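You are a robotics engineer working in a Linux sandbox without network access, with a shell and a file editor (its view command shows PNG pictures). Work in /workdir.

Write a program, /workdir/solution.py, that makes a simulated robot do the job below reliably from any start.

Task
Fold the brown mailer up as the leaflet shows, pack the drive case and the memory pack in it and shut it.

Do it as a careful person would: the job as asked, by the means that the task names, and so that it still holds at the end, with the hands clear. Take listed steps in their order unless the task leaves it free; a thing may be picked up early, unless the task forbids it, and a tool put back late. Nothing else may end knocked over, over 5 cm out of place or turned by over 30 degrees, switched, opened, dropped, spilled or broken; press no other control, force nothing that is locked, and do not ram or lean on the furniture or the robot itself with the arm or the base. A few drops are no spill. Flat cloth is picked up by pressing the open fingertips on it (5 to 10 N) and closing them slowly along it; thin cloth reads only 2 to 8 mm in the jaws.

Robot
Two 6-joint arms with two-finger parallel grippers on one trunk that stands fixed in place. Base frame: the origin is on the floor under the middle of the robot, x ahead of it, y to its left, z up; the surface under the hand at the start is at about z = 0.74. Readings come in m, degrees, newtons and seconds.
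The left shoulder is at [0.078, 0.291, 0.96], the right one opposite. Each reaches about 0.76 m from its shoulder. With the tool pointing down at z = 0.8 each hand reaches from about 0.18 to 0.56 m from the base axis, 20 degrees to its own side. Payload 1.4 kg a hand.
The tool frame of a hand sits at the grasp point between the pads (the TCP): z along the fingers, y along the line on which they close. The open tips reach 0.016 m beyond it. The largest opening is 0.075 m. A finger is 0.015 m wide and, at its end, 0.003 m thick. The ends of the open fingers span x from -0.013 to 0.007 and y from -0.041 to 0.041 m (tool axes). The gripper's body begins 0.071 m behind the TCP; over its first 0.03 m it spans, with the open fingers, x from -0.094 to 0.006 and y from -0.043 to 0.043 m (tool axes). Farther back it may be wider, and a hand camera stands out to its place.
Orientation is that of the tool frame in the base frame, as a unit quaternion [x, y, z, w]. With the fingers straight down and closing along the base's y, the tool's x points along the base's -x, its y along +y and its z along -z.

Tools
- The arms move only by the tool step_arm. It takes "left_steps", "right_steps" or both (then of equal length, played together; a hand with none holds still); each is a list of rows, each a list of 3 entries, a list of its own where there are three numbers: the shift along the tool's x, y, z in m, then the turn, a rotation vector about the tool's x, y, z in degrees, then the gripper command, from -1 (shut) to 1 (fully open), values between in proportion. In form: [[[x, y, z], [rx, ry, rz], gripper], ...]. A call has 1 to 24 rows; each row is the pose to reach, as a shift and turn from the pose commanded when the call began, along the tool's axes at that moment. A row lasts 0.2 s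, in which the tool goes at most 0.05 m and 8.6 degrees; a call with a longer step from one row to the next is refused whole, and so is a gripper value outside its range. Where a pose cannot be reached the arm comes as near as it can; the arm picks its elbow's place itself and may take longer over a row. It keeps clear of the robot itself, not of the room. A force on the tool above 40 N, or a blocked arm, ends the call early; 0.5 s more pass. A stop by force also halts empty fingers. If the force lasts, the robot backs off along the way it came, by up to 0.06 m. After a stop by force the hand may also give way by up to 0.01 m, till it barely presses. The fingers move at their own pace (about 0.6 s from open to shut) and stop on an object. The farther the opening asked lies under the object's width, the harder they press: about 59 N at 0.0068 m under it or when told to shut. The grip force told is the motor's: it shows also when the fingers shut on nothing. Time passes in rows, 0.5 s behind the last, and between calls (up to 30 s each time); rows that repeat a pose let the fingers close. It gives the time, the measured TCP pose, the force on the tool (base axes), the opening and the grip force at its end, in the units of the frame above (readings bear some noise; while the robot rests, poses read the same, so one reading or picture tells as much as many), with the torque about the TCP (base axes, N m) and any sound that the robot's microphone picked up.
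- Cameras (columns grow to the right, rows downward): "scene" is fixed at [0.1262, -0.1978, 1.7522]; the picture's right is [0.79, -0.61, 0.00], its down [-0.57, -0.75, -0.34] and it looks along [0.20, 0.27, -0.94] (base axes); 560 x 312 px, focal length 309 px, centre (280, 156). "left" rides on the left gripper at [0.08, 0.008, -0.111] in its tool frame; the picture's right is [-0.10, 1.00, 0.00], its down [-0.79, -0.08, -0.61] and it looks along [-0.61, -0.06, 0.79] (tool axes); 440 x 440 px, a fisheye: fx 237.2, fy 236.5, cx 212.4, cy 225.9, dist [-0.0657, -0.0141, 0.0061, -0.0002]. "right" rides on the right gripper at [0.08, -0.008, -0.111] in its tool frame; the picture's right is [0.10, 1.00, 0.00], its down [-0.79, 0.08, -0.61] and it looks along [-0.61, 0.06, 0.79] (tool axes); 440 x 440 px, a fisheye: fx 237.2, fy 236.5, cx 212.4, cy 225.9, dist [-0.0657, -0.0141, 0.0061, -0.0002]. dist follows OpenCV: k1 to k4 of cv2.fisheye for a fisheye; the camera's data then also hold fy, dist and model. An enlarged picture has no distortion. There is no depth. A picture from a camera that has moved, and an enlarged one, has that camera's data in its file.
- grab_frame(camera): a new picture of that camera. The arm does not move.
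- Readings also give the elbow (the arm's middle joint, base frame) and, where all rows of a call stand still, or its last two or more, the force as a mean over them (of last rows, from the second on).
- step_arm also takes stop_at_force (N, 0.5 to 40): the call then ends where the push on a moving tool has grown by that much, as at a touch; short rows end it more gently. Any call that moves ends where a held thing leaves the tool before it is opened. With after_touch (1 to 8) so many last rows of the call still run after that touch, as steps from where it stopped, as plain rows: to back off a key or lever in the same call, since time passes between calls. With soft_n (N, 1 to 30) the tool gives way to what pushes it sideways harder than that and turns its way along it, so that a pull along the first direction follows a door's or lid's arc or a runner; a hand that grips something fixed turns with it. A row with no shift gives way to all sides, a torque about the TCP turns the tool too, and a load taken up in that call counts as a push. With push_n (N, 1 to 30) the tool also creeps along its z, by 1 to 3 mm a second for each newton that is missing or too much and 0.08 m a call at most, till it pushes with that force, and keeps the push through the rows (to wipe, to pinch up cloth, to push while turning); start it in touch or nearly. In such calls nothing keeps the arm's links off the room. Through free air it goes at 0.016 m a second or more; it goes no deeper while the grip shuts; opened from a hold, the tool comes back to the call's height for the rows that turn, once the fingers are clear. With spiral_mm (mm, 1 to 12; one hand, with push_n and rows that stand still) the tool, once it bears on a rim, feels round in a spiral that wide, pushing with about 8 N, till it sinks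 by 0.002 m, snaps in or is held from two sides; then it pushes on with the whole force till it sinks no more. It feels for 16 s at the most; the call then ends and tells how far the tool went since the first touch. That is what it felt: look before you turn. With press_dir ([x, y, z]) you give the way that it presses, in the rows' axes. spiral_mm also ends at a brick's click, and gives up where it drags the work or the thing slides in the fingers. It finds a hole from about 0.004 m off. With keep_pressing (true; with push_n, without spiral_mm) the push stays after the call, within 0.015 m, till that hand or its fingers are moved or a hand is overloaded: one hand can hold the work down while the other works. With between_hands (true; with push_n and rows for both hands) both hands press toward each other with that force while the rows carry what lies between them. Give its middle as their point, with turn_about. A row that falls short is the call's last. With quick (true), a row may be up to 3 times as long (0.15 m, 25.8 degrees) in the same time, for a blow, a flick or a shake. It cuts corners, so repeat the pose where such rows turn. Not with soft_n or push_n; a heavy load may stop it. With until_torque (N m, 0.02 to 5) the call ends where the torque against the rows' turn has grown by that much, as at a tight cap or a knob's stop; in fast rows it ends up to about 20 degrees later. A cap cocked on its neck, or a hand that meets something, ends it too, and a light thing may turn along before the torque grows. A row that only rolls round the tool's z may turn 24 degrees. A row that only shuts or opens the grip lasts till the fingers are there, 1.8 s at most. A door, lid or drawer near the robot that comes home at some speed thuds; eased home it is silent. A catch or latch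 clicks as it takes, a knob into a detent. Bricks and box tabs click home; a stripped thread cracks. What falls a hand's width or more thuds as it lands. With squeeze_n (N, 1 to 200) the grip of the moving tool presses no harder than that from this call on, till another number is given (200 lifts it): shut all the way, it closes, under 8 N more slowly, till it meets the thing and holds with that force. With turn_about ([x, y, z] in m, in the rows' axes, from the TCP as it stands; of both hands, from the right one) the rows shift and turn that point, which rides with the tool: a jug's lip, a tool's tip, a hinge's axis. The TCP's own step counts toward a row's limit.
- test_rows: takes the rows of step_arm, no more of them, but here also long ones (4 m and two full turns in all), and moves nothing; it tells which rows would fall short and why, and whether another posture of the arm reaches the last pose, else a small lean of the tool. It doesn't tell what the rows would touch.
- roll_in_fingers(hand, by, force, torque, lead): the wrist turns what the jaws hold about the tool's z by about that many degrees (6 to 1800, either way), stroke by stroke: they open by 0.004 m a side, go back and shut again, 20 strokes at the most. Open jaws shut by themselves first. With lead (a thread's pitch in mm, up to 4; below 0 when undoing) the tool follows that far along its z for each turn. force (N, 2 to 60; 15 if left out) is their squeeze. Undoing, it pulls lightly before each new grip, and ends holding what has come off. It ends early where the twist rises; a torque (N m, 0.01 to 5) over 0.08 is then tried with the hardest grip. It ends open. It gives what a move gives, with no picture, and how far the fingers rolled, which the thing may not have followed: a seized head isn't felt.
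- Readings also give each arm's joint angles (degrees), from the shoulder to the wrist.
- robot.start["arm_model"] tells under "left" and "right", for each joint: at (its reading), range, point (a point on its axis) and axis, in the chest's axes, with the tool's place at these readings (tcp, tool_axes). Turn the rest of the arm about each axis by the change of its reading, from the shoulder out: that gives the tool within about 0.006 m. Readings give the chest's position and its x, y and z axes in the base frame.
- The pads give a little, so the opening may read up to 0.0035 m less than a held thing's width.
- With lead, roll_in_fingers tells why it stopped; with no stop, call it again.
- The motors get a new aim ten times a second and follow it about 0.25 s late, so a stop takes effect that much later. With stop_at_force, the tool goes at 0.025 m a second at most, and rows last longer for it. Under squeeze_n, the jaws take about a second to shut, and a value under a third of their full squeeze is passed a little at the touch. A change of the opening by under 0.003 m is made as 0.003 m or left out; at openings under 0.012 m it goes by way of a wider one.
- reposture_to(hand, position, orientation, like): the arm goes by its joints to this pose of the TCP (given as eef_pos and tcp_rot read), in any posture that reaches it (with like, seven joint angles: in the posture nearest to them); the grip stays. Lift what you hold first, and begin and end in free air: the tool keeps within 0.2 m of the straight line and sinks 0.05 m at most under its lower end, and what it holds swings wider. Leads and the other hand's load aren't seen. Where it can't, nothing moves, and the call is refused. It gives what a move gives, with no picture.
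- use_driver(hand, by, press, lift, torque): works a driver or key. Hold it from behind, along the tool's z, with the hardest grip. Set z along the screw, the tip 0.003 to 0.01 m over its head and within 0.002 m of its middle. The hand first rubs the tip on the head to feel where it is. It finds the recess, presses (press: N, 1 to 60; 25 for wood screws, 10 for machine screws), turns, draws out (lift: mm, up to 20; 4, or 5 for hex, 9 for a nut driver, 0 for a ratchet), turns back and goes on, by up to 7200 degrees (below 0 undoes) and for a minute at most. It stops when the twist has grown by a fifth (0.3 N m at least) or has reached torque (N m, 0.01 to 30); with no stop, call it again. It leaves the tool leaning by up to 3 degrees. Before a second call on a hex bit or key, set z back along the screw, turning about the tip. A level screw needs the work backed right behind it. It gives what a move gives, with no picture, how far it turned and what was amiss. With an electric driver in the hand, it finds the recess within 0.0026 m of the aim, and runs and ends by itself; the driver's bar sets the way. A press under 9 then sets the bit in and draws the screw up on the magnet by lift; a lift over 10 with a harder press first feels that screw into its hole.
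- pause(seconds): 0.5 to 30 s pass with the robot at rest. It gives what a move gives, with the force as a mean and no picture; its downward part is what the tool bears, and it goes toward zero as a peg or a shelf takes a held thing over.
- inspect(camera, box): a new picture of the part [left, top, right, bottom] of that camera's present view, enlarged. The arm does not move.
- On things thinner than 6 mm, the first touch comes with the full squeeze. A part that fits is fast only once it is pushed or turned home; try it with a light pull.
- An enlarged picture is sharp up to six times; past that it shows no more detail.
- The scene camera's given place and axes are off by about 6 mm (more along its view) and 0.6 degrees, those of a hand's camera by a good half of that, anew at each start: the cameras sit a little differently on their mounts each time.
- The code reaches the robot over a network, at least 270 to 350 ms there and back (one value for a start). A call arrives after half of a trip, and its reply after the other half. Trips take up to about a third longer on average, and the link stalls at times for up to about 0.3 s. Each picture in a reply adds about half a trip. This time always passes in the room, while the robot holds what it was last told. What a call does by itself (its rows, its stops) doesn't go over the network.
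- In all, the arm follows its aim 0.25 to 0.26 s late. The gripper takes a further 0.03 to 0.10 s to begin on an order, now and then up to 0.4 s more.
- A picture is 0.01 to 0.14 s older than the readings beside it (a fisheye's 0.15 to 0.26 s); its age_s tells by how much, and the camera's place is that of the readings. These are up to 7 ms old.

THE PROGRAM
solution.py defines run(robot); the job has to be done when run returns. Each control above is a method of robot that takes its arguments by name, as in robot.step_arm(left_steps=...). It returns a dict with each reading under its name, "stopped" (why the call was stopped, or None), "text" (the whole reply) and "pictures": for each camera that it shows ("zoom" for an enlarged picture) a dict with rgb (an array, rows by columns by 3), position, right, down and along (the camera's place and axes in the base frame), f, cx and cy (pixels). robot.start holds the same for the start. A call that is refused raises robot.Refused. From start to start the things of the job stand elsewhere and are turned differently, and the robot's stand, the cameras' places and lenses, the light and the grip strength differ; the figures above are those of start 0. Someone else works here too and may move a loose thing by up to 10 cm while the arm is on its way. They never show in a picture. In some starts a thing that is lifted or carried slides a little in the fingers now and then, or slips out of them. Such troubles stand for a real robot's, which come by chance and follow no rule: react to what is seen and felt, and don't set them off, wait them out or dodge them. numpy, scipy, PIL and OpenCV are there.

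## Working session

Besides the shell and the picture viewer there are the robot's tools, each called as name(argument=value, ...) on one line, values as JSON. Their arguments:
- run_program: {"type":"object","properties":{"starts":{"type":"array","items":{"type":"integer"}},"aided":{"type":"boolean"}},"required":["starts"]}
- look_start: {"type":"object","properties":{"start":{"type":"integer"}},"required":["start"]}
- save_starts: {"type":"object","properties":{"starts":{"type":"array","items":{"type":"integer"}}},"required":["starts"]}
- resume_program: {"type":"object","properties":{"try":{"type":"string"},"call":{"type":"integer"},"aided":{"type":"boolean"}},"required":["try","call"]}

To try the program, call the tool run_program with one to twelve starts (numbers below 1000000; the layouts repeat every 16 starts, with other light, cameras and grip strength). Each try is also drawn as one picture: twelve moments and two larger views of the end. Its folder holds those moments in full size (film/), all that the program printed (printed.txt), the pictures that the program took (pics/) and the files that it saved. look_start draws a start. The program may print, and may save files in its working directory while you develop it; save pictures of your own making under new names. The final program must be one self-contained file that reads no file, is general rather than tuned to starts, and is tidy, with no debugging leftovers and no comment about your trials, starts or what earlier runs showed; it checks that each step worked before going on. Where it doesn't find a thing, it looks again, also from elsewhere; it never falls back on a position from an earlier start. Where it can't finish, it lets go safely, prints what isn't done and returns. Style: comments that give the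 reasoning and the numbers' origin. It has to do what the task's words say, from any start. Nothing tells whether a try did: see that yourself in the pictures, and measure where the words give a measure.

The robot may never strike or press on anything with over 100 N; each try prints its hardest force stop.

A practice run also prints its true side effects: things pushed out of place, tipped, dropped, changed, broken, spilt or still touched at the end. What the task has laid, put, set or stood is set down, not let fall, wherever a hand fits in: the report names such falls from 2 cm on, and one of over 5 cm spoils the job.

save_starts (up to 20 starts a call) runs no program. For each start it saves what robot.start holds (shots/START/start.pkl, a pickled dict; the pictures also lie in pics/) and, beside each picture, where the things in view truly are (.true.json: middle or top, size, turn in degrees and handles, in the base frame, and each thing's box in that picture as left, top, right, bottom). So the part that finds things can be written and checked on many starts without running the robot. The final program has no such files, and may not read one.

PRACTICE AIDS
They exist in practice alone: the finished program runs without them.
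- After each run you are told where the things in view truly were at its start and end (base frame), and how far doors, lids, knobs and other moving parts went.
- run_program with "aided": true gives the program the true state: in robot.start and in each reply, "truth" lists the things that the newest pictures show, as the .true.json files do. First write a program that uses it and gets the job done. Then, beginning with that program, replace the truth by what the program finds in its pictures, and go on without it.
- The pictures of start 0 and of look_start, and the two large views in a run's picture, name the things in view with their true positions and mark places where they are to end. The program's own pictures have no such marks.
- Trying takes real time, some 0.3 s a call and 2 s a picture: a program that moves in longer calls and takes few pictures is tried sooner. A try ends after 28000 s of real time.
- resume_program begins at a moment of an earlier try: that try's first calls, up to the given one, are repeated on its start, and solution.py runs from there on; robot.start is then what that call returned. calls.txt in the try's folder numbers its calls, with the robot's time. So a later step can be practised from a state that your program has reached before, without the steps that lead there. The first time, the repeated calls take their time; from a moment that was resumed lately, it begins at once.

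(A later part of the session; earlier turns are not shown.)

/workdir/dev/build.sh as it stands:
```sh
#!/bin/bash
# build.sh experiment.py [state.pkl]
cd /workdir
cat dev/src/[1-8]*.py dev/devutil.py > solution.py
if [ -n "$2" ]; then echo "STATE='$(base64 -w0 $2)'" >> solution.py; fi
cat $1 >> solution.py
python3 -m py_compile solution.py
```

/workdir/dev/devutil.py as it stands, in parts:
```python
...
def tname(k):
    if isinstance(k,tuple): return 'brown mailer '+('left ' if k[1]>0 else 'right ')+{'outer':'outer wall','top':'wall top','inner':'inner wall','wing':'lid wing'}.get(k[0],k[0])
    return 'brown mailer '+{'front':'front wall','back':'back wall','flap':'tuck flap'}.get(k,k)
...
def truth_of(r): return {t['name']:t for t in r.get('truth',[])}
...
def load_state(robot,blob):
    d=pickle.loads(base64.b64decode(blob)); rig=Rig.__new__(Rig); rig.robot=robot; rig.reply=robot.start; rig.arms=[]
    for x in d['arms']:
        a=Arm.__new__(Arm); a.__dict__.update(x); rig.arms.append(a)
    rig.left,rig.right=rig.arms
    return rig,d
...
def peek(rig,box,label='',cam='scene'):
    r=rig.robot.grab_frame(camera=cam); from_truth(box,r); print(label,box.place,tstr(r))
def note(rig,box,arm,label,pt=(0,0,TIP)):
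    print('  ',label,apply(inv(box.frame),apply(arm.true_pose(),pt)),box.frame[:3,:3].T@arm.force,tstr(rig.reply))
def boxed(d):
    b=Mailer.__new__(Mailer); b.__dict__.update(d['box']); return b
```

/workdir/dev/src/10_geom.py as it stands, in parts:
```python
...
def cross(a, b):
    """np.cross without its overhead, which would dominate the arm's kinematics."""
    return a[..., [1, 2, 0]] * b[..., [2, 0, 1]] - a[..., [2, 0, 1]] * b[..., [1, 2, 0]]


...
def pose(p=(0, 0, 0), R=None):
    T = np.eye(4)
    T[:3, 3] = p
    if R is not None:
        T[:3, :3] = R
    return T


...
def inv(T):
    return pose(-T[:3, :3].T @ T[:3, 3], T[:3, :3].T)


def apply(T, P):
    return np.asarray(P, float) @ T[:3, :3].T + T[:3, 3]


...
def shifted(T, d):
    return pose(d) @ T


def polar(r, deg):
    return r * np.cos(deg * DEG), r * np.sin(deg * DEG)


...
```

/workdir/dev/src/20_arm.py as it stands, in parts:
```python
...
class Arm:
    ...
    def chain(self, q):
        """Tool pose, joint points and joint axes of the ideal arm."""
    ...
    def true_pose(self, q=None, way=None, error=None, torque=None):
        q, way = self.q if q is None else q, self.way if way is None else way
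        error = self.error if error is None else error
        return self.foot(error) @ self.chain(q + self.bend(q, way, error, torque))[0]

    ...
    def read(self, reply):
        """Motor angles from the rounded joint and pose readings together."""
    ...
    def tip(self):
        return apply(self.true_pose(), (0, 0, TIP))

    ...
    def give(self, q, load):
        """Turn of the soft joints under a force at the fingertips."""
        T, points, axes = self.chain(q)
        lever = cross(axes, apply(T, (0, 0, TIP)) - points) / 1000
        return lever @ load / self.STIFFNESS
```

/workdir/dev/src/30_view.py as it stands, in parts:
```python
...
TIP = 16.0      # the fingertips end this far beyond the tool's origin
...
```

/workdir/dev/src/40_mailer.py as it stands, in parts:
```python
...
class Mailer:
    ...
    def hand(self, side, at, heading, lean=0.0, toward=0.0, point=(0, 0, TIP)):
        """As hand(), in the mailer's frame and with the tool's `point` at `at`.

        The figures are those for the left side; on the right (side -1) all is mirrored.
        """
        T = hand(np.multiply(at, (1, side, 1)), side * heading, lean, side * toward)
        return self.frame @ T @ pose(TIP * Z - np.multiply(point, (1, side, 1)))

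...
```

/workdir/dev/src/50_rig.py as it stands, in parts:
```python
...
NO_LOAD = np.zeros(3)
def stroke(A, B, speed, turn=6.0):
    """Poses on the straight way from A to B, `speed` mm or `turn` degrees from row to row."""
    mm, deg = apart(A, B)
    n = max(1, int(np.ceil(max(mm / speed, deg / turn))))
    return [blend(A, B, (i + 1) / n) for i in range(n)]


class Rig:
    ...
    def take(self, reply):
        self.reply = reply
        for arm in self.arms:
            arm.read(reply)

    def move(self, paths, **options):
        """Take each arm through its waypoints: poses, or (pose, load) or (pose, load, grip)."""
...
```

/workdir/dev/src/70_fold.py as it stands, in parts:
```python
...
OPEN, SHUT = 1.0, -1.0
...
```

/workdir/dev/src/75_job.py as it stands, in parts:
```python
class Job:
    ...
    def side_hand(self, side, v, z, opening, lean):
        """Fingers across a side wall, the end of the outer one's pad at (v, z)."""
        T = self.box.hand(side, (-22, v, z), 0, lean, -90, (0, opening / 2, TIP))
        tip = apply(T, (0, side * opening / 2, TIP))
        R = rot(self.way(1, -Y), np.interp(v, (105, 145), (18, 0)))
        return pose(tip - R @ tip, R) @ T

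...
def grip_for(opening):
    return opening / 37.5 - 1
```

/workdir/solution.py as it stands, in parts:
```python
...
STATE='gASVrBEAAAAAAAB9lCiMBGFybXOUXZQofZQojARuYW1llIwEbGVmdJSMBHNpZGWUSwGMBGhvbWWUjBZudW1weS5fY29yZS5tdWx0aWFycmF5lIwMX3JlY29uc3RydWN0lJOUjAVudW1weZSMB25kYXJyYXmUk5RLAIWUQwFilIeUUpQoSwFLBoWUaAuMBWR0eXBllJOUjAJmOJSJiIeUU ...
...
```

```bash
cd /workdir
head -20 runs/048_start3/printed.txt | cut -c1-200; tail -19 runs/048_start3/calls.txt
python3 - <<'E'
import re
s=open('dev/src/20_arm.py').read()
s=s.replace('''        """Turn of the soft joints under a force at the fingertips."""
        T, points, axes = self.chain(q)
        lever = cross(axes, apply(T, (0, 0, TIP)) - points) / 1000
        return lever @ load / self.STIFFNESS''','''        """Turn of the soft joints under a force (N) at the fingertips, and a torque (N m) if given."""
        T, points, axes = self.chain(q)
        levers = np.c_[cross(axes, apply(T, (0, 0, TIP)) - points) / 1000, axes]
        return levers[:, :len(load)] @ load / self.STIFFNESS''')
open('dev/src/20_arm.py','w').write(s)
E
cat >> dev/devutil.py <<'E'
def resync(rig,arm):
    rig.take(rig.robot.start); arm.sent,arm.aim,arm.goal=arm.q.copy(),arm.q.copy(),arm.true_pose(); arm.grip=grip_for(arm.opening)
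def tab(r,s=1):
    T=truth_of(r)
    try: o,t,i=(T[tname((k,s))]['now'] for k in ('outer','top','inner'))
    except KeyError: return None
    return o,t,i,np.array([93,1.4])+polar(61.2,o)+polar(6.8,o+t)+polar(61.8,o+t+i)
E
cat > dev/e28.py <<'E'
def run(robot):
    rig,d=load_state(robot,STATE); L,R=rig.arms; box=boxed(d); J=Job(rig,box); resync(rig,L)
    def say(l): note(rig,box,L,l); print('      ',L.opening,rig.reply['left_grip_force'],tab(rig.reply),'lean',np.degrees(np.arcsin(-L.true_pose()[1,2])).round(1),rig.reply['left_ft_torque'])
    peek(rig,box,'start','left')
    T=J.side_hand(1,95,42,22,0)
    rig.move({L:stroke(L.goal,T,6)}); say('down')
    rig.move({L:[(J.side_hand(1,95,42,g,0),NO_LOAD,SHUT) for g in (19,15,11,9,9,9,9)]},squeeze_n=35); say('shut')
    rig.move({L:[(J.side_hand(1,95,42,9,0),-f*Z) for f in (5,10,15)]}); say('press')
    for a,m in ((2,0.5),(5,0.8),(8,0.9),(11,1.0),(14,1.0),(17,1.0)):
        rig.move({L:[(J.side_hand(1,95+a*.3,42,9+a*.3,-a),np.r_[-15*Z,m*X])]*2}); say(a)
    rig.move({L:[(J.side_hand(1,95,42,9,-a),np.r_[-a*Z,a/17*X]) for a in (11,6,0,0)]}); say('back')
    T=L.goal
    rig.move({L:[(T,NO_LOAD,grip_for(30))]*4+stroke(T,T@pose(-45*Z),20)},squeeze_n=200)
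    peek(rig,box,'rolled','left')
    T=box.hand(1,(-10,89,64),0,0,0)
    T=J.side_hand(1,89,64,0,0)
    rig.move({L:[(shifted(T,22*Z),NO_LOAD,SHUT)]*4+stroke(shifted(T,22*Z),T,6)})
    for f in (5,10,15,20):
        rig.move({L:[(T,-f*Z)]*2}); say(f)
    rig.move({L:[(T,-f*Z) for f in (12,6,0)]+stroke(T,T@pose(-45*Z),20)})
    peek(rig,box,'pressed','left')
E
dev/build.sh dev/e28.py runs/047_start3/s4.pkl
```

```text
18.2
start [420.   -3.3   0.2] [430 -5 742 y0 t0] front=91 back=85 feL=90 beL=90 outerL=90 topL=96 innerL=60 wingL=1 feR=-10 beR=-10
   down [-24.   79.6  24. ] [-0.3  0.   1.8] [430 -5 741 y0 t0] front=91 back=86 feL=89 beL=89 outerL=89 topL=96 innerL=56 wingL=1 feR=-10 beR=-10
30.099999999999998 (88.9, 96.4, 56.3, array([58. ,  7.6]))
   26 [-23.5  81.9  23. ] [ 0.5 -0.3  1.4] [430 -5 741 y0 t0] front=91 back=86 feL=90 beL=90 outerL=90 topL=98 innerL=61 wingL=1 feR=-10 beR=-10
24.5 1.9 (90.1, 98.2, 61.1, array([64.4,  3.8]))
TEXT ['stopped in row 2 (left hand): the held thing left the tool; the commanded pose is now the measured one']
stopped: stopped in row 2 (left hand): the held thing left the tool; the commanded pose is now the measured one
   22 [-23.6  82.3  24.3] [-0.7 -0.8  0.1] [431 -6 742 y0 t0] front=91 back=86 feL=89 beL=89 outerL=89 topL=79 innerL=84 wingL=1 feR=-10 beR=-10
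22.4 0.6 (88.7, 78.8, 84.2, array([68.3,  5.4]))
   18 [-22.7  83.8  24.2] [-2.9  2.4  4.3] [431 -6 742 y0 t0] front=91 back=86 feL=90 beL=90 outerL=90 topL=79 innerL=88 wingL=1 feR=-10 beR=-10
17.8 10.9 (89.9, 79.3, 88.1, array([72.8,  3.6]))
TEXT ['stopped in row 2 (left hand): the held thing left the tool; the commanded pose is now the measured one']
stopped: stopped in row 2 (left hand): the held thing left the tool; the commanded pose is now the measured one
   14 [-21.4  87.6  23.8] [-0.9 -0.1  0.8] [432 -7 742 y0 t0] front=91 back=86 feL=90 beL=90 outerL=90 topL=70 innerL=106 wingL=1 feR=-10 beR=-10
14.0 0.1 (89.6, 69.9, 106.1, array([82.3,  3.4]))
14 [421.4  -5.7  -0.1] [431 -7 741 y0 t0] front=91 back=86 feL=90 beL=90 outerL=90 topL=70 innerL=106 wingL=1 feR=-10 beR=-10
   8 [-22.8  89.9  24. ] [-2.8  1.6  3.5] [432 -7 742 y-1 t0] front=90 back=86 feL=90 beL=90 outerL=90 topL=70 innerL=110 wingL=1 feR=-10 beR=-10
9.1 8.5 (90.0, 70.3, 109.7, array([86.6,  3.1]))
   12 [-22.8  89.9  24. ] [-3.3  1.2  2.4] [432 -7 742 y-1 t0] front=90 back=86 feL=90 beL=90 outerL=90 topL=70 innerL=110 wingL=1 feR=-10 beR=-10
137 333.7 s step_arm
138 334.1 s grab_frame
139 336.2 s step_arm
140 338.4 s step_arm
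141 340.6 s step_arm
142 342.0 s step_arm
143 343.4 s step_arm
144 343.8 s grab_frame
145 345.9 s step_arm
146 347.8 s step_arm
147 349.7 s step_arm
148 351.6 s step_arm
149 352.1 s grab_frame
150 352.7 s inspect
151 354.3 s step_arm
152 355.9 s step_arm
153 357.4 s step_arm
154 358.5 s step_arm
155 358.9 s grab_frame
```

resume_program(try="047_start3", call=137, aided=true)

```text
start 3: the program ran to its end; ended at 365 s after 20 calls; force stops 0; side effects: mailer front is still touched; picture: runs/049_start3/film.png
truly, at the start (base frame, m): brown mailer middle [0.383, -0.011, 0.741], turned -83.0 degrees; drive case middle [0.408, 0.301, 0.748], turned -161.0 degrees; brown mailer inside top [0.387, -0.011, 0.743], turned -83.0 degrees; memory pack middle [0.384, -0.375, 0.748], turned -52.0 degrees; brown mailer right inner wall middle [0.408, -0.201, 0.741], turned to 0.0 degrees (shut 90.0, open 0.0); brown mailer right wall top middle [0.404, -0.168, 0.741], turned to 0.0 degrees (shut 90.0, open 0.0); brown mailer right front ear middle [0.316, -0.135, 0.741], turned to -0.0 degrees (shut 90.0, open 0.0); brown mailer right outer wall middle [0.4, -0.134, 0.741], turned to -0.0 degrees (shut 90.0, open 0.0); brown mailer left front ear middle [0.286, 0.091, 0.741], turned to -0.0 degrees (shut 90.0, open 0.0); brown mailer right back ear middle [0.481, -0.113, 0.741], turned to 0.0 degrees (shut 90.0, open 0.0); brown mailer left outer wall middle [0.367, 0.112, 0.741], turned to -0.0 degrees (shut 90.0, open 0.0); brown mailer left wall top middle [0.363, 0.145, 0.741], turned to 0.0 degrees (shut 90.0, open 0.0); brown mailer left inner wall middle [0.358, 0.178, 0.741], turned to 0.0 degrees (shut 90.0, open 0.0); brown mailer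 front wall middle [0.3, -0.022, 0.741], turned to 0.0 degrees (shut 90.0, open 0.0); brown mailer back wall middle [0.467, 0.0, 0.741], turned to -0.0 degrees (shut 90.0, open 0.0); brown mailer left back ear middle [0.451, 0.112, 0.741], turned to 0.0 degrees (shut 90.0, open 0.0)
truly, at the end (base frame, m): brown mailer middle [0.43, -0.005, 0.742], turned -90.0 degrees; drive case middle [0.408, 0.301, 0.748], turned -161.0 degrees; brown mailer inside top [0.434, -0.005, 0.743], turned -90.0 degrees; memory pack middle [0.384, -0.375, 0.748], turned -52.0 degrees; brown mailer right front ear middle [0.372, -0.118, 0.771], turned to -10.0 degrees (shut 90.0, open 0.0); brown mailer front wall middle [0.377, -0.005, 0.772], turned to 90.6 degrees (shut 90.0, open 0.0); brown mailer left inner wall middle [0.431, 0.096, 0.804], turned to 59.3 degrees (shut 90.0, open 0.0); brown mailer left wall top middle [0.431, 0.125, 0.793], turned to 53.1 degrees (shut 90.0, open 0.0); brown mailer left front ear middle [0.401, 0.086, 0.77], turned to 87.0 degrees (shut 90.0, open 0.0); brown mailer right outer wall middle [0.43, -0.129, 0.742], turned to 0.2 degrees (shut 90.0, open 0.0); brown mailer left lid wing middle [0.49, 0.099, 0.855], turned to 1.3 degrees (shut 90.0, open 0.0); brown mailer left outer wall middle [0.431, 0.107, 0.766], turned to 51.4 degrees (shut 90.0, open 0.0); brown mailer left back ear middle [0.463, 0.087, 0.772], turned to 83.9 degrees (shut 90.0, open 0.0); brown mailer right wall top middle [0.43, -0.163, 0.742], turned to -0.0 degrees (shut 90.0, open 0.0); brown mailer right back ear middle [0.49, -0.119, 0.77], turned to -10.5 degrees (shut 90.0, open 0.0); brown mailer back wall middle [0.486, -0.005, 0.772], turned to 86.7 degrees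 (shut 90.0, open 0.0)
truly, parts that move: brown mailer right inner wall turns from 90 (shut) to 0 (open) degrees: 0 at the start, 0 to 0 on the way, 0 at the end; brown mailer right wall top turns from 90 (shut) to 0 (open) degrees: 0 at the start, 0 to 0 on the way, -0 at the end; brown mailer right front ear turns from 90 (shut) to 0 (open) degrees: -0 at the start, -10 to -0 on the way, -10 at the end; brown mailer right outer wall turns from 90 (shut) to 0 (open) degrees: -0 at the start, -0 to 0.2 on the way, 0.2 at the end; brown mailer left front ear turns from 90 (shut) to 0 (open) degrees: -0 at the start, -0 to 89.8 on the way, 87 at the end; brown mailer right back ear turns from 90 (shut) to 0 (open) degrees: 0 at the start, -10.5 to 0 on the way, -10.5 at the end; brown mailer left outer wall turns from 90 (shut) to 0 (open) degrees: -0 at the start, -0 to 90.6 on the way, 51.4 at the end; brown mailer left wall top turns from 90 (shut) to 0 (open) degrees: 0 at the start, 0 to 96.8 on the way, 53.1 at the end
4 16.8] [430 -5 742 y0 t0] front=91 back=86 lid=1 outerL=90 topL=86 innerL=78 wingL=1 feR=-10 beR=-10
       15.4 36.8 (90.4, 85.9, 77.7, array([68.8,  3.6])) lean -3.7 [-0.9, 0.12, 0.04]
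   8 [-32.3  88.2  39. ] [-1.7  0.2 16.6] [430 -5 741 y0 t0] front=90 back=86 lid=1 outerL=90 topL=85 innerL=79 wingL=1 feR=-10 beR=-10
       16.400000000000002 37.0 (90.5, 85.2, 78.6, array([69. ,  3.6])) lean -6.8 [-1.03, 0.05, -0.07]
   11 [-32.2  88.5  38.9] [-0.9  0.9 18. ] [430 -6 741 y0 t0] front=90 back=86 lid=1 outerL=91 topL=84 innerL=80 wingL=1 feR=-10 beR=-10
       17.5 38.9 (90.6, 84.3, 79.8, array([69.3,  3.6])) lean -9.7 [-1.18, -0.01, -0.15]
   14 [-31.9  88.6  38.6] [-0.9  0.4 18.5] [430 -6 741 y0 t0] front=90 back=86 lid=1 outerL=91 topL=84 innerL=81 wingL=1 feR=-10 beR=-10
       18.9 36.5 (90.6, 83.6, 80.8, array([69.6,  3.6])) lean -12.3 [-1.18, 0.03, -0.17]
   17 [-31.6  88.8  38.2] [-1.7  1.8 17.6] [430 -6 741 y0 t0] front=90 back=86 lid=1 outerL=91 topL=83 innerL=82 wingL=1 feR=-10 beR=-10
       20.299999999999997 39.0 (90.6, 82.8, 81.9, array([69.9,  3.6])) lean -15.2 [-1.36, 0.02, -0.27]
   back [-28.3  89.7  41.2] [-0.8 -1.5  3.2] [431 -6 741 y0 t0] front=90 back=86 lid=1 outerL=90 topL=67 innerL=113 wingL=1 feR=-10 beR=-10
       8.8 34.0 (90.2, 67.3, 112.6, array([86.6,  3.4])) lean -0.5 [0.0, -0.02, 0.05]
rolled [420.   -3.3   0.2] [430 -5 742 y0 t0] front=91 back=85 feL=87 outerL=52 topL=55 innerL=59 wingL=1 feR=-10 beR=-10
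   5 [-23.9  87.9  63.9] [-1.3  0.3  7.5] [430 -5 742 y0 t0] front=91 back=86 lid=1 feL=87 outerL=51 topL=57 innerL=62 wingL=1 feR=-10 beR=-10
       0.0 45.3 (51.3, 56.7, 61.7, array([68.4, 66.7])) lean 0.1 [0.0, 0.06, 0.0]
   10 [-24.4  88.1  62.7] [-0.2 -0.7 11.8] [430 -5 742 y0 t0] front=91 back=86 lid=1 feL=87 outerL=51 topL=56 innerL=62 wingL=1 feR=-10 beR=-10
       0.0 45.3 (51.3, 56.1, 62.5, array([68.4, 66.5])) lean 0.2 [0.01, 0.02, -0.01]
   15 [-25.5  88.2  61.7] [ 0.5  0.1 14.7] [430 -5 742 y0 t0] front=91 back=86 lid=1 feL=87 outerL=51 topL=55 innerL=64 wingL=1 feR=-10 beR=-10
       0.0 44.8 (51.3, 55.0, 63.9, array([68.5, 66.2])) lean 0.3 [-0.01, 0.03, 0.01]
   20 [-27.   88.8  60.3] [ 0.1 -0.4 19.7] [430 -5 742 y0 t0] front=91 back=86 lid=1 feL=87 outerL=52 topL=53 innerL=66 wingL=1 feR=-10 beR=-10
       0.0 45.2 (51.5, 53.2, 66.1, array([68.4, 65.8])) lean 0.2 [0.01, 0.03, 0.02]
pressed [420.2  -3.3   0. ] [430 -5 742 y0 t0] front=91 back=87 feL=87 outerL=51 topL=53 innerL=59 wingL=1 feR=-10 beR=-10
```

```bash
cd /workdir; head -14 runs/049_start3/printed.txt | cut -c1-200
```

```text
start [420.   -3.3   0.2] [430 -5 742 y0 t0] front=91 back=85 lid=1 outerL=90 topL=96 innerL=60 wingL=1 feR=-10 beR=-10
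   down [-29.4  85.6  41.7] [-1.4 -0.3  2.8] [430 -5 741 y0 t0] front=91 back=86 lid=1 outerL=90 topL=97 innerL=60 wingL=1 feR=-10 beR=-10
       17.8 2.4 (90.3, 96.8, 60.5, array([62.4,  4.6])) lean -0.1 [-0.02, 0.03, 0.02]
   shut [-29.   87.   42.2] [-0.  -0.1  1.1] [430 -5 742 y0 t0] front=91 back=86 lid=1 outerL=90 topL=90 innerL=73 wingL=1 feR=-10 beR=-10
       14.7 33.7 (89.8, 89.8, 73.0, array([67.9,  3.7])) lean 1.0 [-0.38, 0.17, 0.05]
   press [-31.1  87.8  39.2] [-0.1 -0.4 15.4] [430 -5 742 y0 t0] front=91 back=86 lid=1 outerL=90 topL=89 innerL=74 wingL=1 feR=-10 beR=-10
       14.7 32.1 (89.5, 89.4, 74.0, array([68.6,  3.7])) lean 1.3 [-0.28, 0.04, 0.12]
   2 [-32.6  87.6  39.4] [-1.4  1.3 16.8] [430 -5 742 y0 t0] front=91 back=86 lid=1 outerL=90 topL=89 innerL=75 wingL=1 feR=-10 beR=-10
       14.7 32.6 (89.7, 88.8, 74.7, array([68.7,  3.6])) lean -0.4 [-0.74, 0.1, 0.02]
   5 [-32.7  87.9  39.7] [-1.2  0.4 16.8] [430 -5 742 y0 t0] front=91 back=86 lid=1 outerL=90 topL=86 innerL=78 wingL=1 feR=-10 beR=-10
       15.4 36.8 (90.4, 85.9, 77.7, array([68.8,  3.6])) lean -3.7 [-0.9, 0.12, 0.04]
   8 [-32.3  88.2  39. ] [-1.7  0.2 16.6] [430 -5 741 y0 t0] front=90 back=86 lid=1 outerL=90 topL=85 innerL=79 wingL=1 feR=-10 beR=-10
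       16.400000000000002 37.0 (90.5, 85.2, 78.6, array([69. ,  3.6])) lean -6.8 [-1.03, 0.05, -0.07]
   11 [-32.2  88.5  38.9] [-0.9  0.9 18. ] [430 -6 741 y0 t0] front=90 back=86 lid=1 outerL=91 topL=84 innerL=80 wingL=1 feR=-10 beR=-10
```

```bash
cd /workdir; cat > dev/e28.py <<'E'
def run(robot):
    rig,d=load_state(robot,STATE); L,R=rig.arms; box=boxed(d); J=Job(rig,box); resync(rig,L)
    def say(l): print(l,apply(inv(box.frame),L.tip()),L.force,L.opening,rig.reply['left_grip_force'],tab(rig.reply),'lean',np.degrees(np.arcsin(-L.true_pose()[1,2])).round(1),rig.reply['left_ft_torque'],R.force)
    peek(rig,box,'start','left'); print(R.force, np.degrees(R.sent-R.q))
    h=26
    T=J.side_hand(1,95,h,24,0)
    rig.move({L:[(P,NO_LOAD,grip_for(26)) for P in stroke(L.goal,T,6)]}); say('down')
    rig.move({L:[(J.side_hand(1,95,h,g,0),NO_LOAD,SHUT) for g in (19,15,11,9,9,9,9)]},squeeze_n=25); say('shut')
    rig.move({L:[(J.side_hand(1,95,h,9,0),-f*Z) for f in (5,10,15)]}); say('press')
    for a,m in ((1,0.6),(3,0.9),(5,1.0),(7,1.1),(9,1.1),(11,1.1)):
        rig.move({L:[(J.side_hand(1,95+a*.6,h,9+a*.6,-a),np.r_[-15*Z,m*X])]*2}); say(a)
    rig.move({L:[(J.side_hand(1,95+a*.6,h,9+a*.6,-a),np.r_[-a*Z,a/11*X]) for a in (8,4,0,0)]}); say('back')
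    T=L.goal
    rig.move({L:[(T,NO_LOAD,grip_for(30))]*4+stroke(T,T@pose(-60*Z),20)},squeeze_n=200)
    peek(rig,box,'rolled','left')
    T=J.side_hand(1,89,64,0,0)
    rig.move({L:[(shifted(T,22*Z),NO_LOAD,SHUT)]*4+stroke(shifted(T,22*Z),T,6)})
    for f in (5,10,15,20):
        rig.move({L:[(T,-f*Z)]*2}); say(f)
    rig.move({L:[(T,-f*Z) for f in (12,6,0)]+stroke(T,T@pose(-45*Z),20)})
    peek(rig,box,'pressed','left')
E
dev/build.sh dev/e28.py runs/047_start3/s4.pkl
```

```text
(no output)
```

resume_program(try="047_start3", call=137, aided=true)

```text
start 3: the program ran to its end; ended at 364 s after 20 calls; force stops 0; side effects: mailer front is still touched; picture: runs/050_start3/film.png
truly, at the start (base frame, m): brown mailer middle [0.383, -0.011, 0.741], turned -83.0 degrees; drive case middle [0.408, 0.301, 0.748], turned -161.0 degrees; brown mailer inside top [0.387, -0.011, 0.743], turned -83.0 degrees; memory pack middle [0.384, -0.375, 0.748], turned -52.0 degrees; brown mailer right inner wall middle [0.408, -0.201, 0.741], turned to 0.0 degrees (shut 90.0, open 0.0); brown mailer right wall top middle [0.404, -0.168, 0.741], turned to 0.0 degrees (shut 90.0, open 0.0); brown mailer right front ear middle [0.316, -0.135, 0.741], turned to -0.0 degrees (shut 90.0, open 0.0); brown mailer right outer wall middle [0.4, -0.134, 0.741], turned to -0.0 degrees (shut 90.0, open 0.0); brown mailer left front ear middle [0.286, 0.091, 0.741], turned to -0.0 degrees (shut 90.0, open 0.0); brown mailer right back ear middle [0.481, -0.113, 0.741], turned to 0.0 degrees (shut 90.0, open 0.0); brown mailer left outer wall middle [0.367, 0.112, 0.741], turned to -0.0 degrees (shut 90.0, open 0.0); brown mailer left wall top middle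 [0.363, 0.145, 0.741], turned to 0.0 degrees (shut 90.0, open 0.0); brown mailer left inner wall middle [0.358, 0.178, 0.741], turned to 0.0 degrees (shut 90.0, open 0.0); brown mailer front wall middle [0.3, -0.022, 0.741], turned to 0.0 degrees (shut 90.0, open 0.0); brown mailer back wall middle [0.467, 0.0, 0.741], turned to -0.0 degrees (shut 90.0, open 0.0); brown mailer left back ear middle [0.451, 0.112, 0.741], turned to 0.0 degrees (shut 90.0, open 0.0)
truly, at the end (base frame, m): brown mailer middle [0.43, -0.005, 0.742], turned -90.0 degrees; drive case middle [0.408, 0.301, 0.748], turned -161.0 degrees; brown mailer inside top [0.434, -0.005, 0.743], turned -90.0 degrees; memory pack middle [0.384, -0.375, 0.748], turned -52.0 degrees; brown mailer right front ear middle [0.372, -0.118, 0.771], turned to -10.0 degrees (shut 90.0, open 0.0); brown mailer front wall middle [0.377, -0.005, 0.772], turned to 90.6 degrees (shut 90.0, open 0.0); brown mailer left wall top middle [0.43, 0.085, 0.802], turned to 93.7 degrees (shut 90.0, open 0.0); brown mailer left front ear middle [0.4, 0.085, 0.77], turned to 89.5 degrees (shut 90.0, open 0.0); brown mailer right outer wall middle [0.43, -0.129, 0.742], turned to 0.2 degrees (shut 90.0, open 0.0); brown mailer left outer wall middle [0.43, 0.089, 0.772], turned to 89.6 degrees (shut 90.0, open 0.0); brown mailer left inner wall middle [0.43, 0.081, 0.772], turned to 85.6 degrees (shut 90.0, open 0.0); brown mailer left lid wing middle [0.487, 0.099, 0.855], turned to 1.3 degrees (shut 90.0, open 0.0); brown mailer left back ear middle [0.462, 0.085, 0.771], turned to 89.5 degrees (shut 90.0, open 0.0); brown mailer right wall top middle [0.43, -0.163, 0.742], turned to -0.0 degrees (shut 90.0, open 0.0);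 brown mailer right back ear middle [0.49, -0.118, 0.77], turned to -10.5 degrees (shut 90.0, open 0.0); brown mailer back wall middle [0.485, -0.005, 0.772], turned to 88.0 degrees (shut 90.0, open 0.0)
truly, parts that move: brown mailer right inner wall turns from 90 (shut) to 0 (open) degrees: 0 at the start, 0 to 0 on the way, 0 at the end; brown mailer right wall top turns from 90 (shut) to 0 (open) degrees: 0 at the start, 0 to 0 on the way, -0 at the end; brown mailer right front ear turns from 90 (shut) to 0 (open) degrees: -0 at the start, -10 to -0 on the way, -10 at the end; brown mailer right outer wall turns from 90 (shut) to 0 (open) degrees: -0 at the start, -0 to 0.2 on the way, 0.2 at the end; brown mailer left front ear turns from 90 (shut) to 0 (open) degrees: -0 at the start, -0 to 89.8 on the way, 89.5 at the end; brown mailer right back ear turns from 90 (shut) to 0 (open) degrees: 0 at the start, -10.5 to 0 on the way, -10.5 at the end; brown mailer left outer wall turns from 90 (shut) to 0 (open) degrees: -0 at the start, -0 to 90.5 on the way, 89.6 at the end; brown mailer left wall top turns from 90 (shut) to 0 (open) degrees: 0 at the start, 0 to 97 on the way, 93.7 at the end
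start [420.   -3.3   0.2] [430 -5 742 y0 t0] front=91 back=85 lid=1 outerL=90 topL=96 innerL=60 wingL=1 feR=-10 beR=-10
[-0.3 -0.2  4.4] [0.1 4.  2.4 3.8 3.2 0.2]
down [-24.8  81.7  30.2] [-0.5  0.5  3.1] 26.200000000000003 1.7 (89.5, 97.0, 55.6, array([57.9,  7.2])) lean 0.4 [-0.04, 0.05, -0.02] [ 0.  -0.7  1.2]
shut [-24.2  85.2  29.1] [-0.4  0.1  4.2] 19.2 21.9 (89.5, 92.5, 69.6, array([67.2,  3.7])) lean 1.0 [-0.38, 0.12, 0.11] [ 0.5 -1.1  0.3]
press [-26.4  86.1  26.3] [ 0.9 -0.6 16.2] 18.5 21.1 (89.0, 90.7, 72.8, array([68.7,  3.7])) lean 1.6 [-0.28, 0.02, 0.08] [0.4 0.8 0. ]
1 [-27.9  86.7  26.4] [-0.9  0.5 17.7] 18.5 22.2 (89.3, 89.3, 74.3, array([68.8,  3.7])) lean -0.0 [-0.57, 0.14, 0.06] [-0.5  0.  -0.1]
3 [-27.3  87.   25.9] [-0.2 -1.2 16.5] 18.9 24.2 (90.4, 85.3, 78.5, array([69. ,  3.6])) lean -2.3 [-0.66, 0.13, 0.13] [-0.3  0.5 -0.7]
5 [-27.2  87.5  25.8] [ 0.7 -2.3 16.3] 18.5 20.8 (90.4, 81.4, 84.2, array([70.9,  3.6])) lean -3.8 [-0.72, 0.18, 0.04] [0.  2.8 0.2]
7 [-26.7  90.   25.4] [-2.1 -0.8 17.2] 17.5 22.8 (90.5, 75.1, 94.0, array([74.7,  3.5])) lean -6.4 [-1.04, -0.18, -0.06] [0.4 1.1 0. ]
9 [-27.5  89.3  25.5] [-1.   0.7 16.7] 17.5 23.1 (90.5, 73.5, 96.6, array([75.8,  3.5])) lean -7.5 [-1.09, -0.05, -0.02] [-0.4 -0.5  0.4]
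TEXT ['heard: click, click']
11 [-27.3  93.9  20.8] [-1.  -1.1 15.2] 14.3 22.4 (90.4, 80.4, 99.9, array([86.6,  1.9])) lean -11.2 [-0.93, -0.14, -0.19] [ 0.9  0.3 -0.4]
back [-24.5  89.7  22.1] [ 0.2 -0.6  0.4] 9.1 22.1 (89.7, 80.4, 99.9, array([86.6,  2. ])) lean -0.3 [-0.01, 0.02, 0.07] [ 0.2 -0.9  5.3]
rolled [420.   -3.3   0.2] [430 -5 741 y0 t0] front=91 back=88 feL=90 outerL=90 topL=80 innerL=99 wingL=1 feR=-10 beR=-10
5 [-24.4  87.8  64.3] [ 1.  -1.8  6.1] 0.0 45.2 (89.6, 80.7, 98.5, array([85.4,  2. ])) lean 0.1 [0.03, 0.02, 0.0] [ 0.8  1.3 -0.2]
10 [-24.9  88.1  63.1] [ 0.  -0.2 10.7] 0.0 45.3 (89.6, 80.7, 98.5, array([85.4,  2. ])) lean 0.2 [0.0, 0.04, 0.01] [ 0.2  1.  -0.9]
15 [-26.   88.   61.4] [-0.9  0.2 15.3] 0.0 44.8 (89.5, 88.8, 90.5, array([85.4,  1. ])) lean 0.3 [0.03, 0.01, 0.02] [0.5 1.7 0.6]
20 [-27.4  88.5  59.9] [ 0.  -1.1 19. ] 0.0 45.2 (89.6, 94.7, 85.7, array([86.6,  0.3])) lean 0.2 [0.06, 0.02, 0.02] [-0.5  1.8 -0.4]
pressed [420.   -3.3   0.2] [430 -5 742 y0 t0] front=91 back=88 feL=90 outerL=90 topL=94 innerL=86 wingL=1 feR=-10 beR=-10
```

```bash
cd /workdir; cat runs/050_start3/printed.txt | cut -c1-200 | head -12
```

```text
start [420.   -3.3   0.2] [430 -5 742 y0 t0] front=91 back=85 lid=1 outerL=90 topL=96 innerL=60 wingL=1 feR=-10 beR=-10
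[-0.3 -0.2  4.4] [0.1 4.  2.4 3.8 3.2 0.2]
down [-24.8  81.7  30.2] [-0.5  0.5  3.1] 26.200000000000003 1.7 (89.5, 97.0, 55.6, array([57.9,  7.2])) lean 0.4 [-0.04, 0.05, -0.02] [ 0.  -0.7  1.2]
shut [-24.2  85.2  29.1] [-0.4  0.1  4.2] 19.2 21.9 (89.5, 92.5, 69.6, array([67.2,  3.7])) lean 1.0 [-0.38, 0.12, 0.11] [ 0.5 -1.1  0.3]
press [-26.4  86.1  26.3] [ 0.9 -0.6 16.2] 18.5 21.1 (89.0, 90.7, 72.8, array([68.7,  3.7])) lean 1.6 [-0.28, 0.02, 0.08] [0.4 0.8 0. ]
1 [-27.9  86.7  26.4] [-0.9  0.5 17.7] 18.5 22.2 (89.3, 89.3, 74.3, array([68.8,  3.7])) lean -0.0 [-0.57, 0.14, 0.06] [-0.5  0.  -0.1]
3 [-27.3  87.   25.9] [-0.2 -1.2 16.5] 18.9 24.2 (90.4, 85.3, 78.5, array([69. ,  3.6])) lean -2.3 [-0.66, 0.13, 0.13] [-0.3  0.5 -0.7]
5 [-27.2  87.5  25.8] [ 0.7 -2.3 16.3] 18.5 20.8 (90.4, 81.4, 84.2, array([70.9,  3.6])) lean -3.8 [-0.72, 0.18, 0.04] [0.  2.8 0.2]
7 [-26.7  90.   25.4] [-2.1 -0.8 17.2] 17.5 22.8 (90.5, 75.1, 94.0, array([74.7,  3.5])) lean -6.4 [-1.04, -0.18, -0.06] [0.4 1.1 0. ]
9 [-27.5  89.3  25.5] [-1.   0.7 16.7] 17.5 23.1 (90.5, 73.5, 96.6, array([75.8,  3.5])) lean -7.5 [-1.09, -0.05, -0.02] [-0.4 -0.5  0.4]
TEXT ['heard: click, click']
11 [-27.3  93.9  20.8] [-1.  -1.1 15.2] 14.3 22.4 (90.4, 80.4, 99.9, array([86.6,  1.9])) lean -11.2 [-0.93, -0.14, -0.19] [ 0.9  0.3 -0.4]
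```

```bash
cd /workdir
cat > dev/e28.py <<'E'
def run(robot):
    rig,d=load_state(robot,STATE); L,R=rig.arms; box=boxed(d); J=Job(rig,box); resync(rig,L)
    def say(l): print(l,apply(inv(box.frame),L.tip()),L.force,L.opening,rig.reply['left_grip_force'],tab(rig.reply),'lean',np.degrees(np.arcsin(-L.true_pose()[1,2])).round(1),rig.reply['left_ft_torque'],R.force)
    peek(rig,box,'start','left'); print(R.force, np.degrees(R.sent-R.q))
    h=14
    T=J.side_hand(1,95,h,34,0)
    rig.move({L:[(P,NO_LOAD,grip_for(34)) for P in stroke(L.goal,T,6)]}); say('down')
    rig.move({L:[(J.side_hand(1,95,h,g,0),NO_LOAD,SHUT) for g in (24,15,9,9,9)]}); say('shut')
    rig.move({L:[(J.side_hand(1,95,h,9,0),-f*Z) for f in (5,10,15)]},squeeze_n=35); say('press')
    for a,m in ((0,0.6),(0,1.2),(1,1.7),(3,2.0),(5,2.0)):
        rig.move({L:[(J.side_hand(1,95+a*.8,h,9+a*.8,-a),np.r_[-15*Z,m*X])]*2}); say(m)
        if 'click' in rig.reply['text']: break
    rig.move({L:[(J.side_hand(1,95,h,9,0),np.r_[-15*a*Z,m*a*X]) for a in (.7,.4,0,0)]}); say('back')
    for f in (10,20,25,30,34):
        rig.move({L:[(J.side_hand(1,95,h,9,0),-f*Z)]*2},squeeze_n=200); say(f)
    T=L.goal
    rig.move({L:[(T,-f*Z) for f in (27,20,13,6,0,0)]}); say('unloaded')
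    rig.move({L:[(T,NO_LOAD,grip_for(30))]*4+stroke(T,T@pose(-70*Z),20)},squeeze_n=200)
    peek(rig,box,'rolled','left')
E
dev/build.sh dev/e28.py runs/047_start3/s4.pkl
```

```text
(no output)
```

resume_program(try="047_start3", call=137, aided=true)

```text
start 3: the program ran to its end; ended at 362 s after 18 calls; force stops 0; side effects: mailer front is still touched; picture: runs/051_start3/film.png
truly, at the start (base frame, m): brown mailer middle [0.383, -0.011, 0.741], turned -83.0 degrees; drive case middle [0.408, 0.301, 0.748], turned -161.0 degrees; brown mailer inside top [0.387, -0.011, 0.743], turned -83.0 degrees; memory pack middle [0.384, -0.375, 0.748], turned -52.0 degrees; brown mailer right inner wall middle [0.408, -0.201, 0.741], turned to 0.0 degrees (shut 90.0, open 0.0); brown mailer right wall top middle [0.404, -0.168, 0.741], turned to 0.0 degrees (shut 90.0, open 0.0); brown mailer right front ear middle [0.316, -0.135, 0.741], turned to -0.0 degrees (shut 90.0, open 0.0); brown mailer right outer wall middle [0.4, -0.134, 0.741], turned to -0.0 degrees (shut 90.0, open 0.0); brown mailer left front ear middle [0.286, 0.091, 0.741], turned to -0.0 degrees (shut 90.0, open 0.0); brown mailer right back ear middle [0.481, -0.113, 0.741], turned to 0.0 degrees (shut 90.0, open 0.0); brown mailer left outer wall middle [0.367, 0.112, 0.741], turned to -0.0 degrees (shut 90.0, open 0.0); brown mailer left wall top middle [0.363, 0.145, 0.741], turned to 0.0 degrees (shut 90.0, open 0.0); brown mailer left inner wall middle [0.358, 0.178, 0.741], turned to 0.0 degrees (shut 90.0, open 0.0); brown mailer front wall middle [0.3, -0.022, 0.741], turned to 0.0 degrees (shut 90.0, open 0.0); brown mailer back wall middle [0.467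, 0.0, 0.741], turned to -0.0 degrees (shut 90.0, open 0.0); brown mailer left back ear middle [0.451, 0.112, 0.741], turned to 0.0 degrees (shut 90.0, open 0.0)
truly, at the end (base frame, m): brown mailer middle [0.43, -0.006, 0.742], turned -90.0 degrees; drive case middle [0.408, 0.301, 0.748], turned -161.0 degrees; brown mailer inside top [0.434, -0.006, 0.743], turned -90.0 degrees; memory pack middle [0.384, -0.375, 0.748], turned -52.0 degrees; brown mailer right front ear middle [0.372, -0.119, 0.771], turned to -10.0 degrees (shut 90.0, open 0.0); brown mailer left wall top middle [0.431, 0.084, 0.803], turned to 76.6 degrees (shut 90.0, open 0.0); brown mailer left front ear middle [0.401, 0.084, 0.77], turned to 89.5 degrees (shut 90.0, open 0.0); brown mailer front wall middle [0.377, -0.006, 0.772], turned to 90.7 degrees (shut 90.0, open 0.0); brown mailer left inner wall middle [0.431, 0.08, 0.774], turned to 102.6 degrees (shut 90.0, open 0.0); brown mailer left outer wall middle [0.431, 0.088, 0.772], turned to 89.7 degrees (shut 90.0, open 0.0); brown mailer right outer wall middle [0.43, -0.13, 0.742], turned to 0.2 degrees (shut 90.0, open 0.0); brown mailer left back ear middle [0.463, 0.084, 0.772], turned to 89.5 degrees (shut 90.0, open 0.0); brown mailer left lid wing middle [0.492, 0.098, 0.855], turned to 1.3 degrees (shut 90.0, open 0.0); brown mailer right wall top middle [0.43, -0.164, 0.742], turned to -0.0 degrees (shut 90.0, open 0.0); brown mailer right back ear middle [0.491, -0.119, 0.77], turned to -10.5 degrees (shut 90.0, open 0.0); brown mailer back wall middle [0.487, -0.006, 0.772], turned to 85.6 degrees (shut 90.0, open 0.0)
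truly, parts that move: brown mailer right inner wall turns from 90 (shut) to 0 (open) degrees: 0 at the start, 0 to 0 on the way, 0 at the end; brown mailer right wall top turns from 90 (shut) to 0 (open) degrees: 0 at the start, 0 to 0 on the way, -0 at the end; brown mailer right front ear turns from 90 (shut) to 0 (open) degrees: -0 at the start, -10 to -0 on the way, -10 at the end; brown mailer right outer wall turns from 90 (shut) to 0 (open) degrees: -0 at the start, -0 to 0.2 on the way, 0.2 at the end; brown mailer left front ear turns from 90 (shut) to 0 (open) degrees: -0 at the start, -0 to 89.8 on the way, 89.5 at the end; brown mailer right back ear turns from 90 (shut) to 0 (open) degrees: 0 at the start, -10.5 to 0 on the way, -10.5 at the end; brown mailer left outer wall turns from 90 (shut) to 0 (open) degrees: -0 at the start, -0 to 90.4 on the way, 89.7 at the end; brown mailer left wall top turns from 90 (shut) to 0 (open) degrees: 0 at the start, 0 to 96.1 on the way, 76.6 at the end
start [420.   -3.3   0.2] [430 -5 742 y0 t0] front=91 back=85 lid=1 outerL=90 topL=96 innerL=60 wingL=1 feR=-10 beR=-10
[-0.3 -0.2  4.4] [0.1 4.  2.4 3.8 3.2 0.2]
down [-23.5  77.4  16.3] [-0.8  0.   1.4] 34.3 0.9 (88.8, 96.1, 56.7, array([58.1,  7.6])) lean 0.2 [-0.02, 0.0, -0.02] [0.1 0.  1.3]
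shut [-22.6  88.9  16.8] [-1.2 -0.1  4.4] 8.4 58.9 (90.0, 70.5, 109.6, array([86.7,  3.1])) lean 0.0 [0.12, 0.15, -0.02] [0.6 0.1 2.5]
press [-24.4  89.2  14.1] [ 1.  -2.1 17.2] 8.8 37.0 (90.0, 70.5, 109.6, array([86.7,  3.1])) lean 0.3 [0.18, 0.05, 0.08] [ 0.   1.5 -0.2]
0.6 [-25.5  90.5  13.6] [ 1.  -4.2 12.6] 8.8 36.8 (90.0, 70.7, 109.5, array([86.8,  3. ])) lean -0.2 [0.07, 0.04, 0.07] [-0.1  0.7 -0.8]
1.2 [-26.   91.4  13.6] [ 0.5 -4.3 13.3] 8.8 37.1 (90.0, 70.9, 109.2, array([86.7,  3. ])) lean -0.4 [-0.16, 0.29, 0.11] [ 0.9 -0.2 -0.1]
1.7 [-25.5  92.8  13.6] [-0.6 -3.1 17.4] 8.8 39.1 (90.4, 72.8, 107.3, array([86.6,  2.8])) lean -2.5 [-0.6, 0.08, 0.19] [0.2 1.6 0. ]
2.0 [-25.6  93.1  13.3] [-1.3 -2.  16.7] 9.5 37.1 (90.4, 74.9, 105.4, array([86.8,  2.5])) lean -4.2 [-1.0, -0.03, 0.22] [-0.2  0.7  0.3]
2.0 [-25.7  93.1  13.5] [ 0.2 -1.3 14.9] 10.1 37.7 (90.4, 77.0, 103.3, array([86.7,  2.3])) lean -5.7 [-1.58, -0.06, 0.0] [ 0.8 -0.1  1.6]
back [-22.4  89.2  16.7] [ 2.6 -1.4  1.1] 8.8 33.1 (89.8, 76.3, 104.0, array([86.7,  2.4])) lean 0.1 [0.02, 0.08, 0.05] [-0.1 -0.3  1.7]
10 [-24.   89.   14.7] [ 2.3 -1.6 10.3] 8.4 58.7 (89.8, 76.1, 104.2, array([86.7,  2.5])) lean 0.2 [0.08, 0.26, 0.06] [0.  0.5 0.5]
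20 [-27.9  90.7  11.2] [ 1.8 -3.  19. ] 8.4 58.7 (89.8, 76.0, 104.3, array([86.7,  2.5])) lean 0.0 [0.12, 0.17, 0.04] [-0.7  1.1  0.6]
25 [-29.2  91.   10.2] [ 0.8 -2.4 21.4] 8.4 58.9 (89.8, 76.0, 104.3, array([86.7,  2.5])) lean -0.0 [0.11, -0.04, 0.06] [ 0.1  0.9 -0.1]
30 [-31.1  91.9   7.1] [ 2.4 -2.9 25.2] 8.4 58.9 (89.8, 76.0, 104.3, array([86.7,  2.5])) lean -0.2 [0.16, -0.1, -0.01] [ 1.   1.1 -0.2]
34 [-32.2  92.4   4.8] [ 1.6 -2.9 27.5] 8.4 59.0 (89.8, 76.1, 104.2, array([86.7,  2.5])) lean -0.3 [0.16, -0.19, 0.05] [ 0.1  1.1 -0.9]
unloaded [-22.4  89.3  16.2] [-1.6  0.7  4.9] 8.4 58.5 (89.8, 76.1, 104.3, array([86.8,  2.5])) lean 0.4 [0.08, -0.16, 0.05] [0.4 0.1 1.9]
rolled [420.2  -4.3   0. ] [430 -6 742 y0 t0] front=91 back=86 feL=90 outerL=90 topL=76 innerL=103 wingL=1 feR=-10 beR=-10
```

```bash
cd /workdir; tail -19 runs/051_start3/calls.txt | head -6
cat > dev/e28.py <<'E'
def run(robot):
    rig,d=load_state(robot,STATE); L,R=rig.arms; box=boxed(d); J=Job(rig,box); resync(rig,L)
    def say(l): print(l,apply(inv(box.frame),L.tip()),L.force,L.opening,rig.reply['left_grip_force'],tab(rig.reply),'lean',np.degrees(np.arcsin(-L.true_pose()[1,2])).round(1),rig.reply['left_ft_torque'])
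    peek(rig,box,'start','left')
    h=18
    T=J.side_hand(1,95,h,32,0)
    rig.move({L:[(P,NO_LOAD,grip_for(32)) for P in stroke(L.goal,T,6)]}); say('down')
    rig.move({L:[(J.side_hand(1,95,h,g,0),NO_LOAD,SHUT) for g in (24,15,9,9,9)]}); say('shut')
    rig.move({L:[(J.side_hand(1,95,h,9,0),-f*Z) for f in (0,0,5)]},squeeze_n=18); say('press')
    for f in (10,15,20):
        rig.move({L:[(J.side_hand(1,95,h,9,0),-f*Z)]*2}); say(f)
    for a,m in ((1,0.5),(2,0.9),(4,1.0),(6,1.0),(9,1.0)):
        rig.move({L:[(J.side_hand(1,95+a*.8,h,9+a*.8,-a),np.r_[-20*Z,m*X])]*2}); say(a)
        if 'click' in rig.reply['text']: break
    rig.move({L:[(J.side_hand(1,95,h,9,0),np.r_[-20*a*Z,m*a*X]) for a in (.7,.4,0,0)]}); say('back')
    T=L.goal
    rig.move({L:[(T,NO_LOAD,grip_for(30))]*4+stroke(T,T@pose(-70*Z),20)},squeeze_n=200)
    peek(rig,box,'rolled','left')
E
dev/build.sh dev/e28.py runs/047_start3/s4.pkl
```

```text
137 333.7 s step_arm
138 334.1 s grab_frame
139 336.4 s step_arm
140 338.3 s step_arm
141 339.8 s step_arm
142 341.1 s step_arm
```

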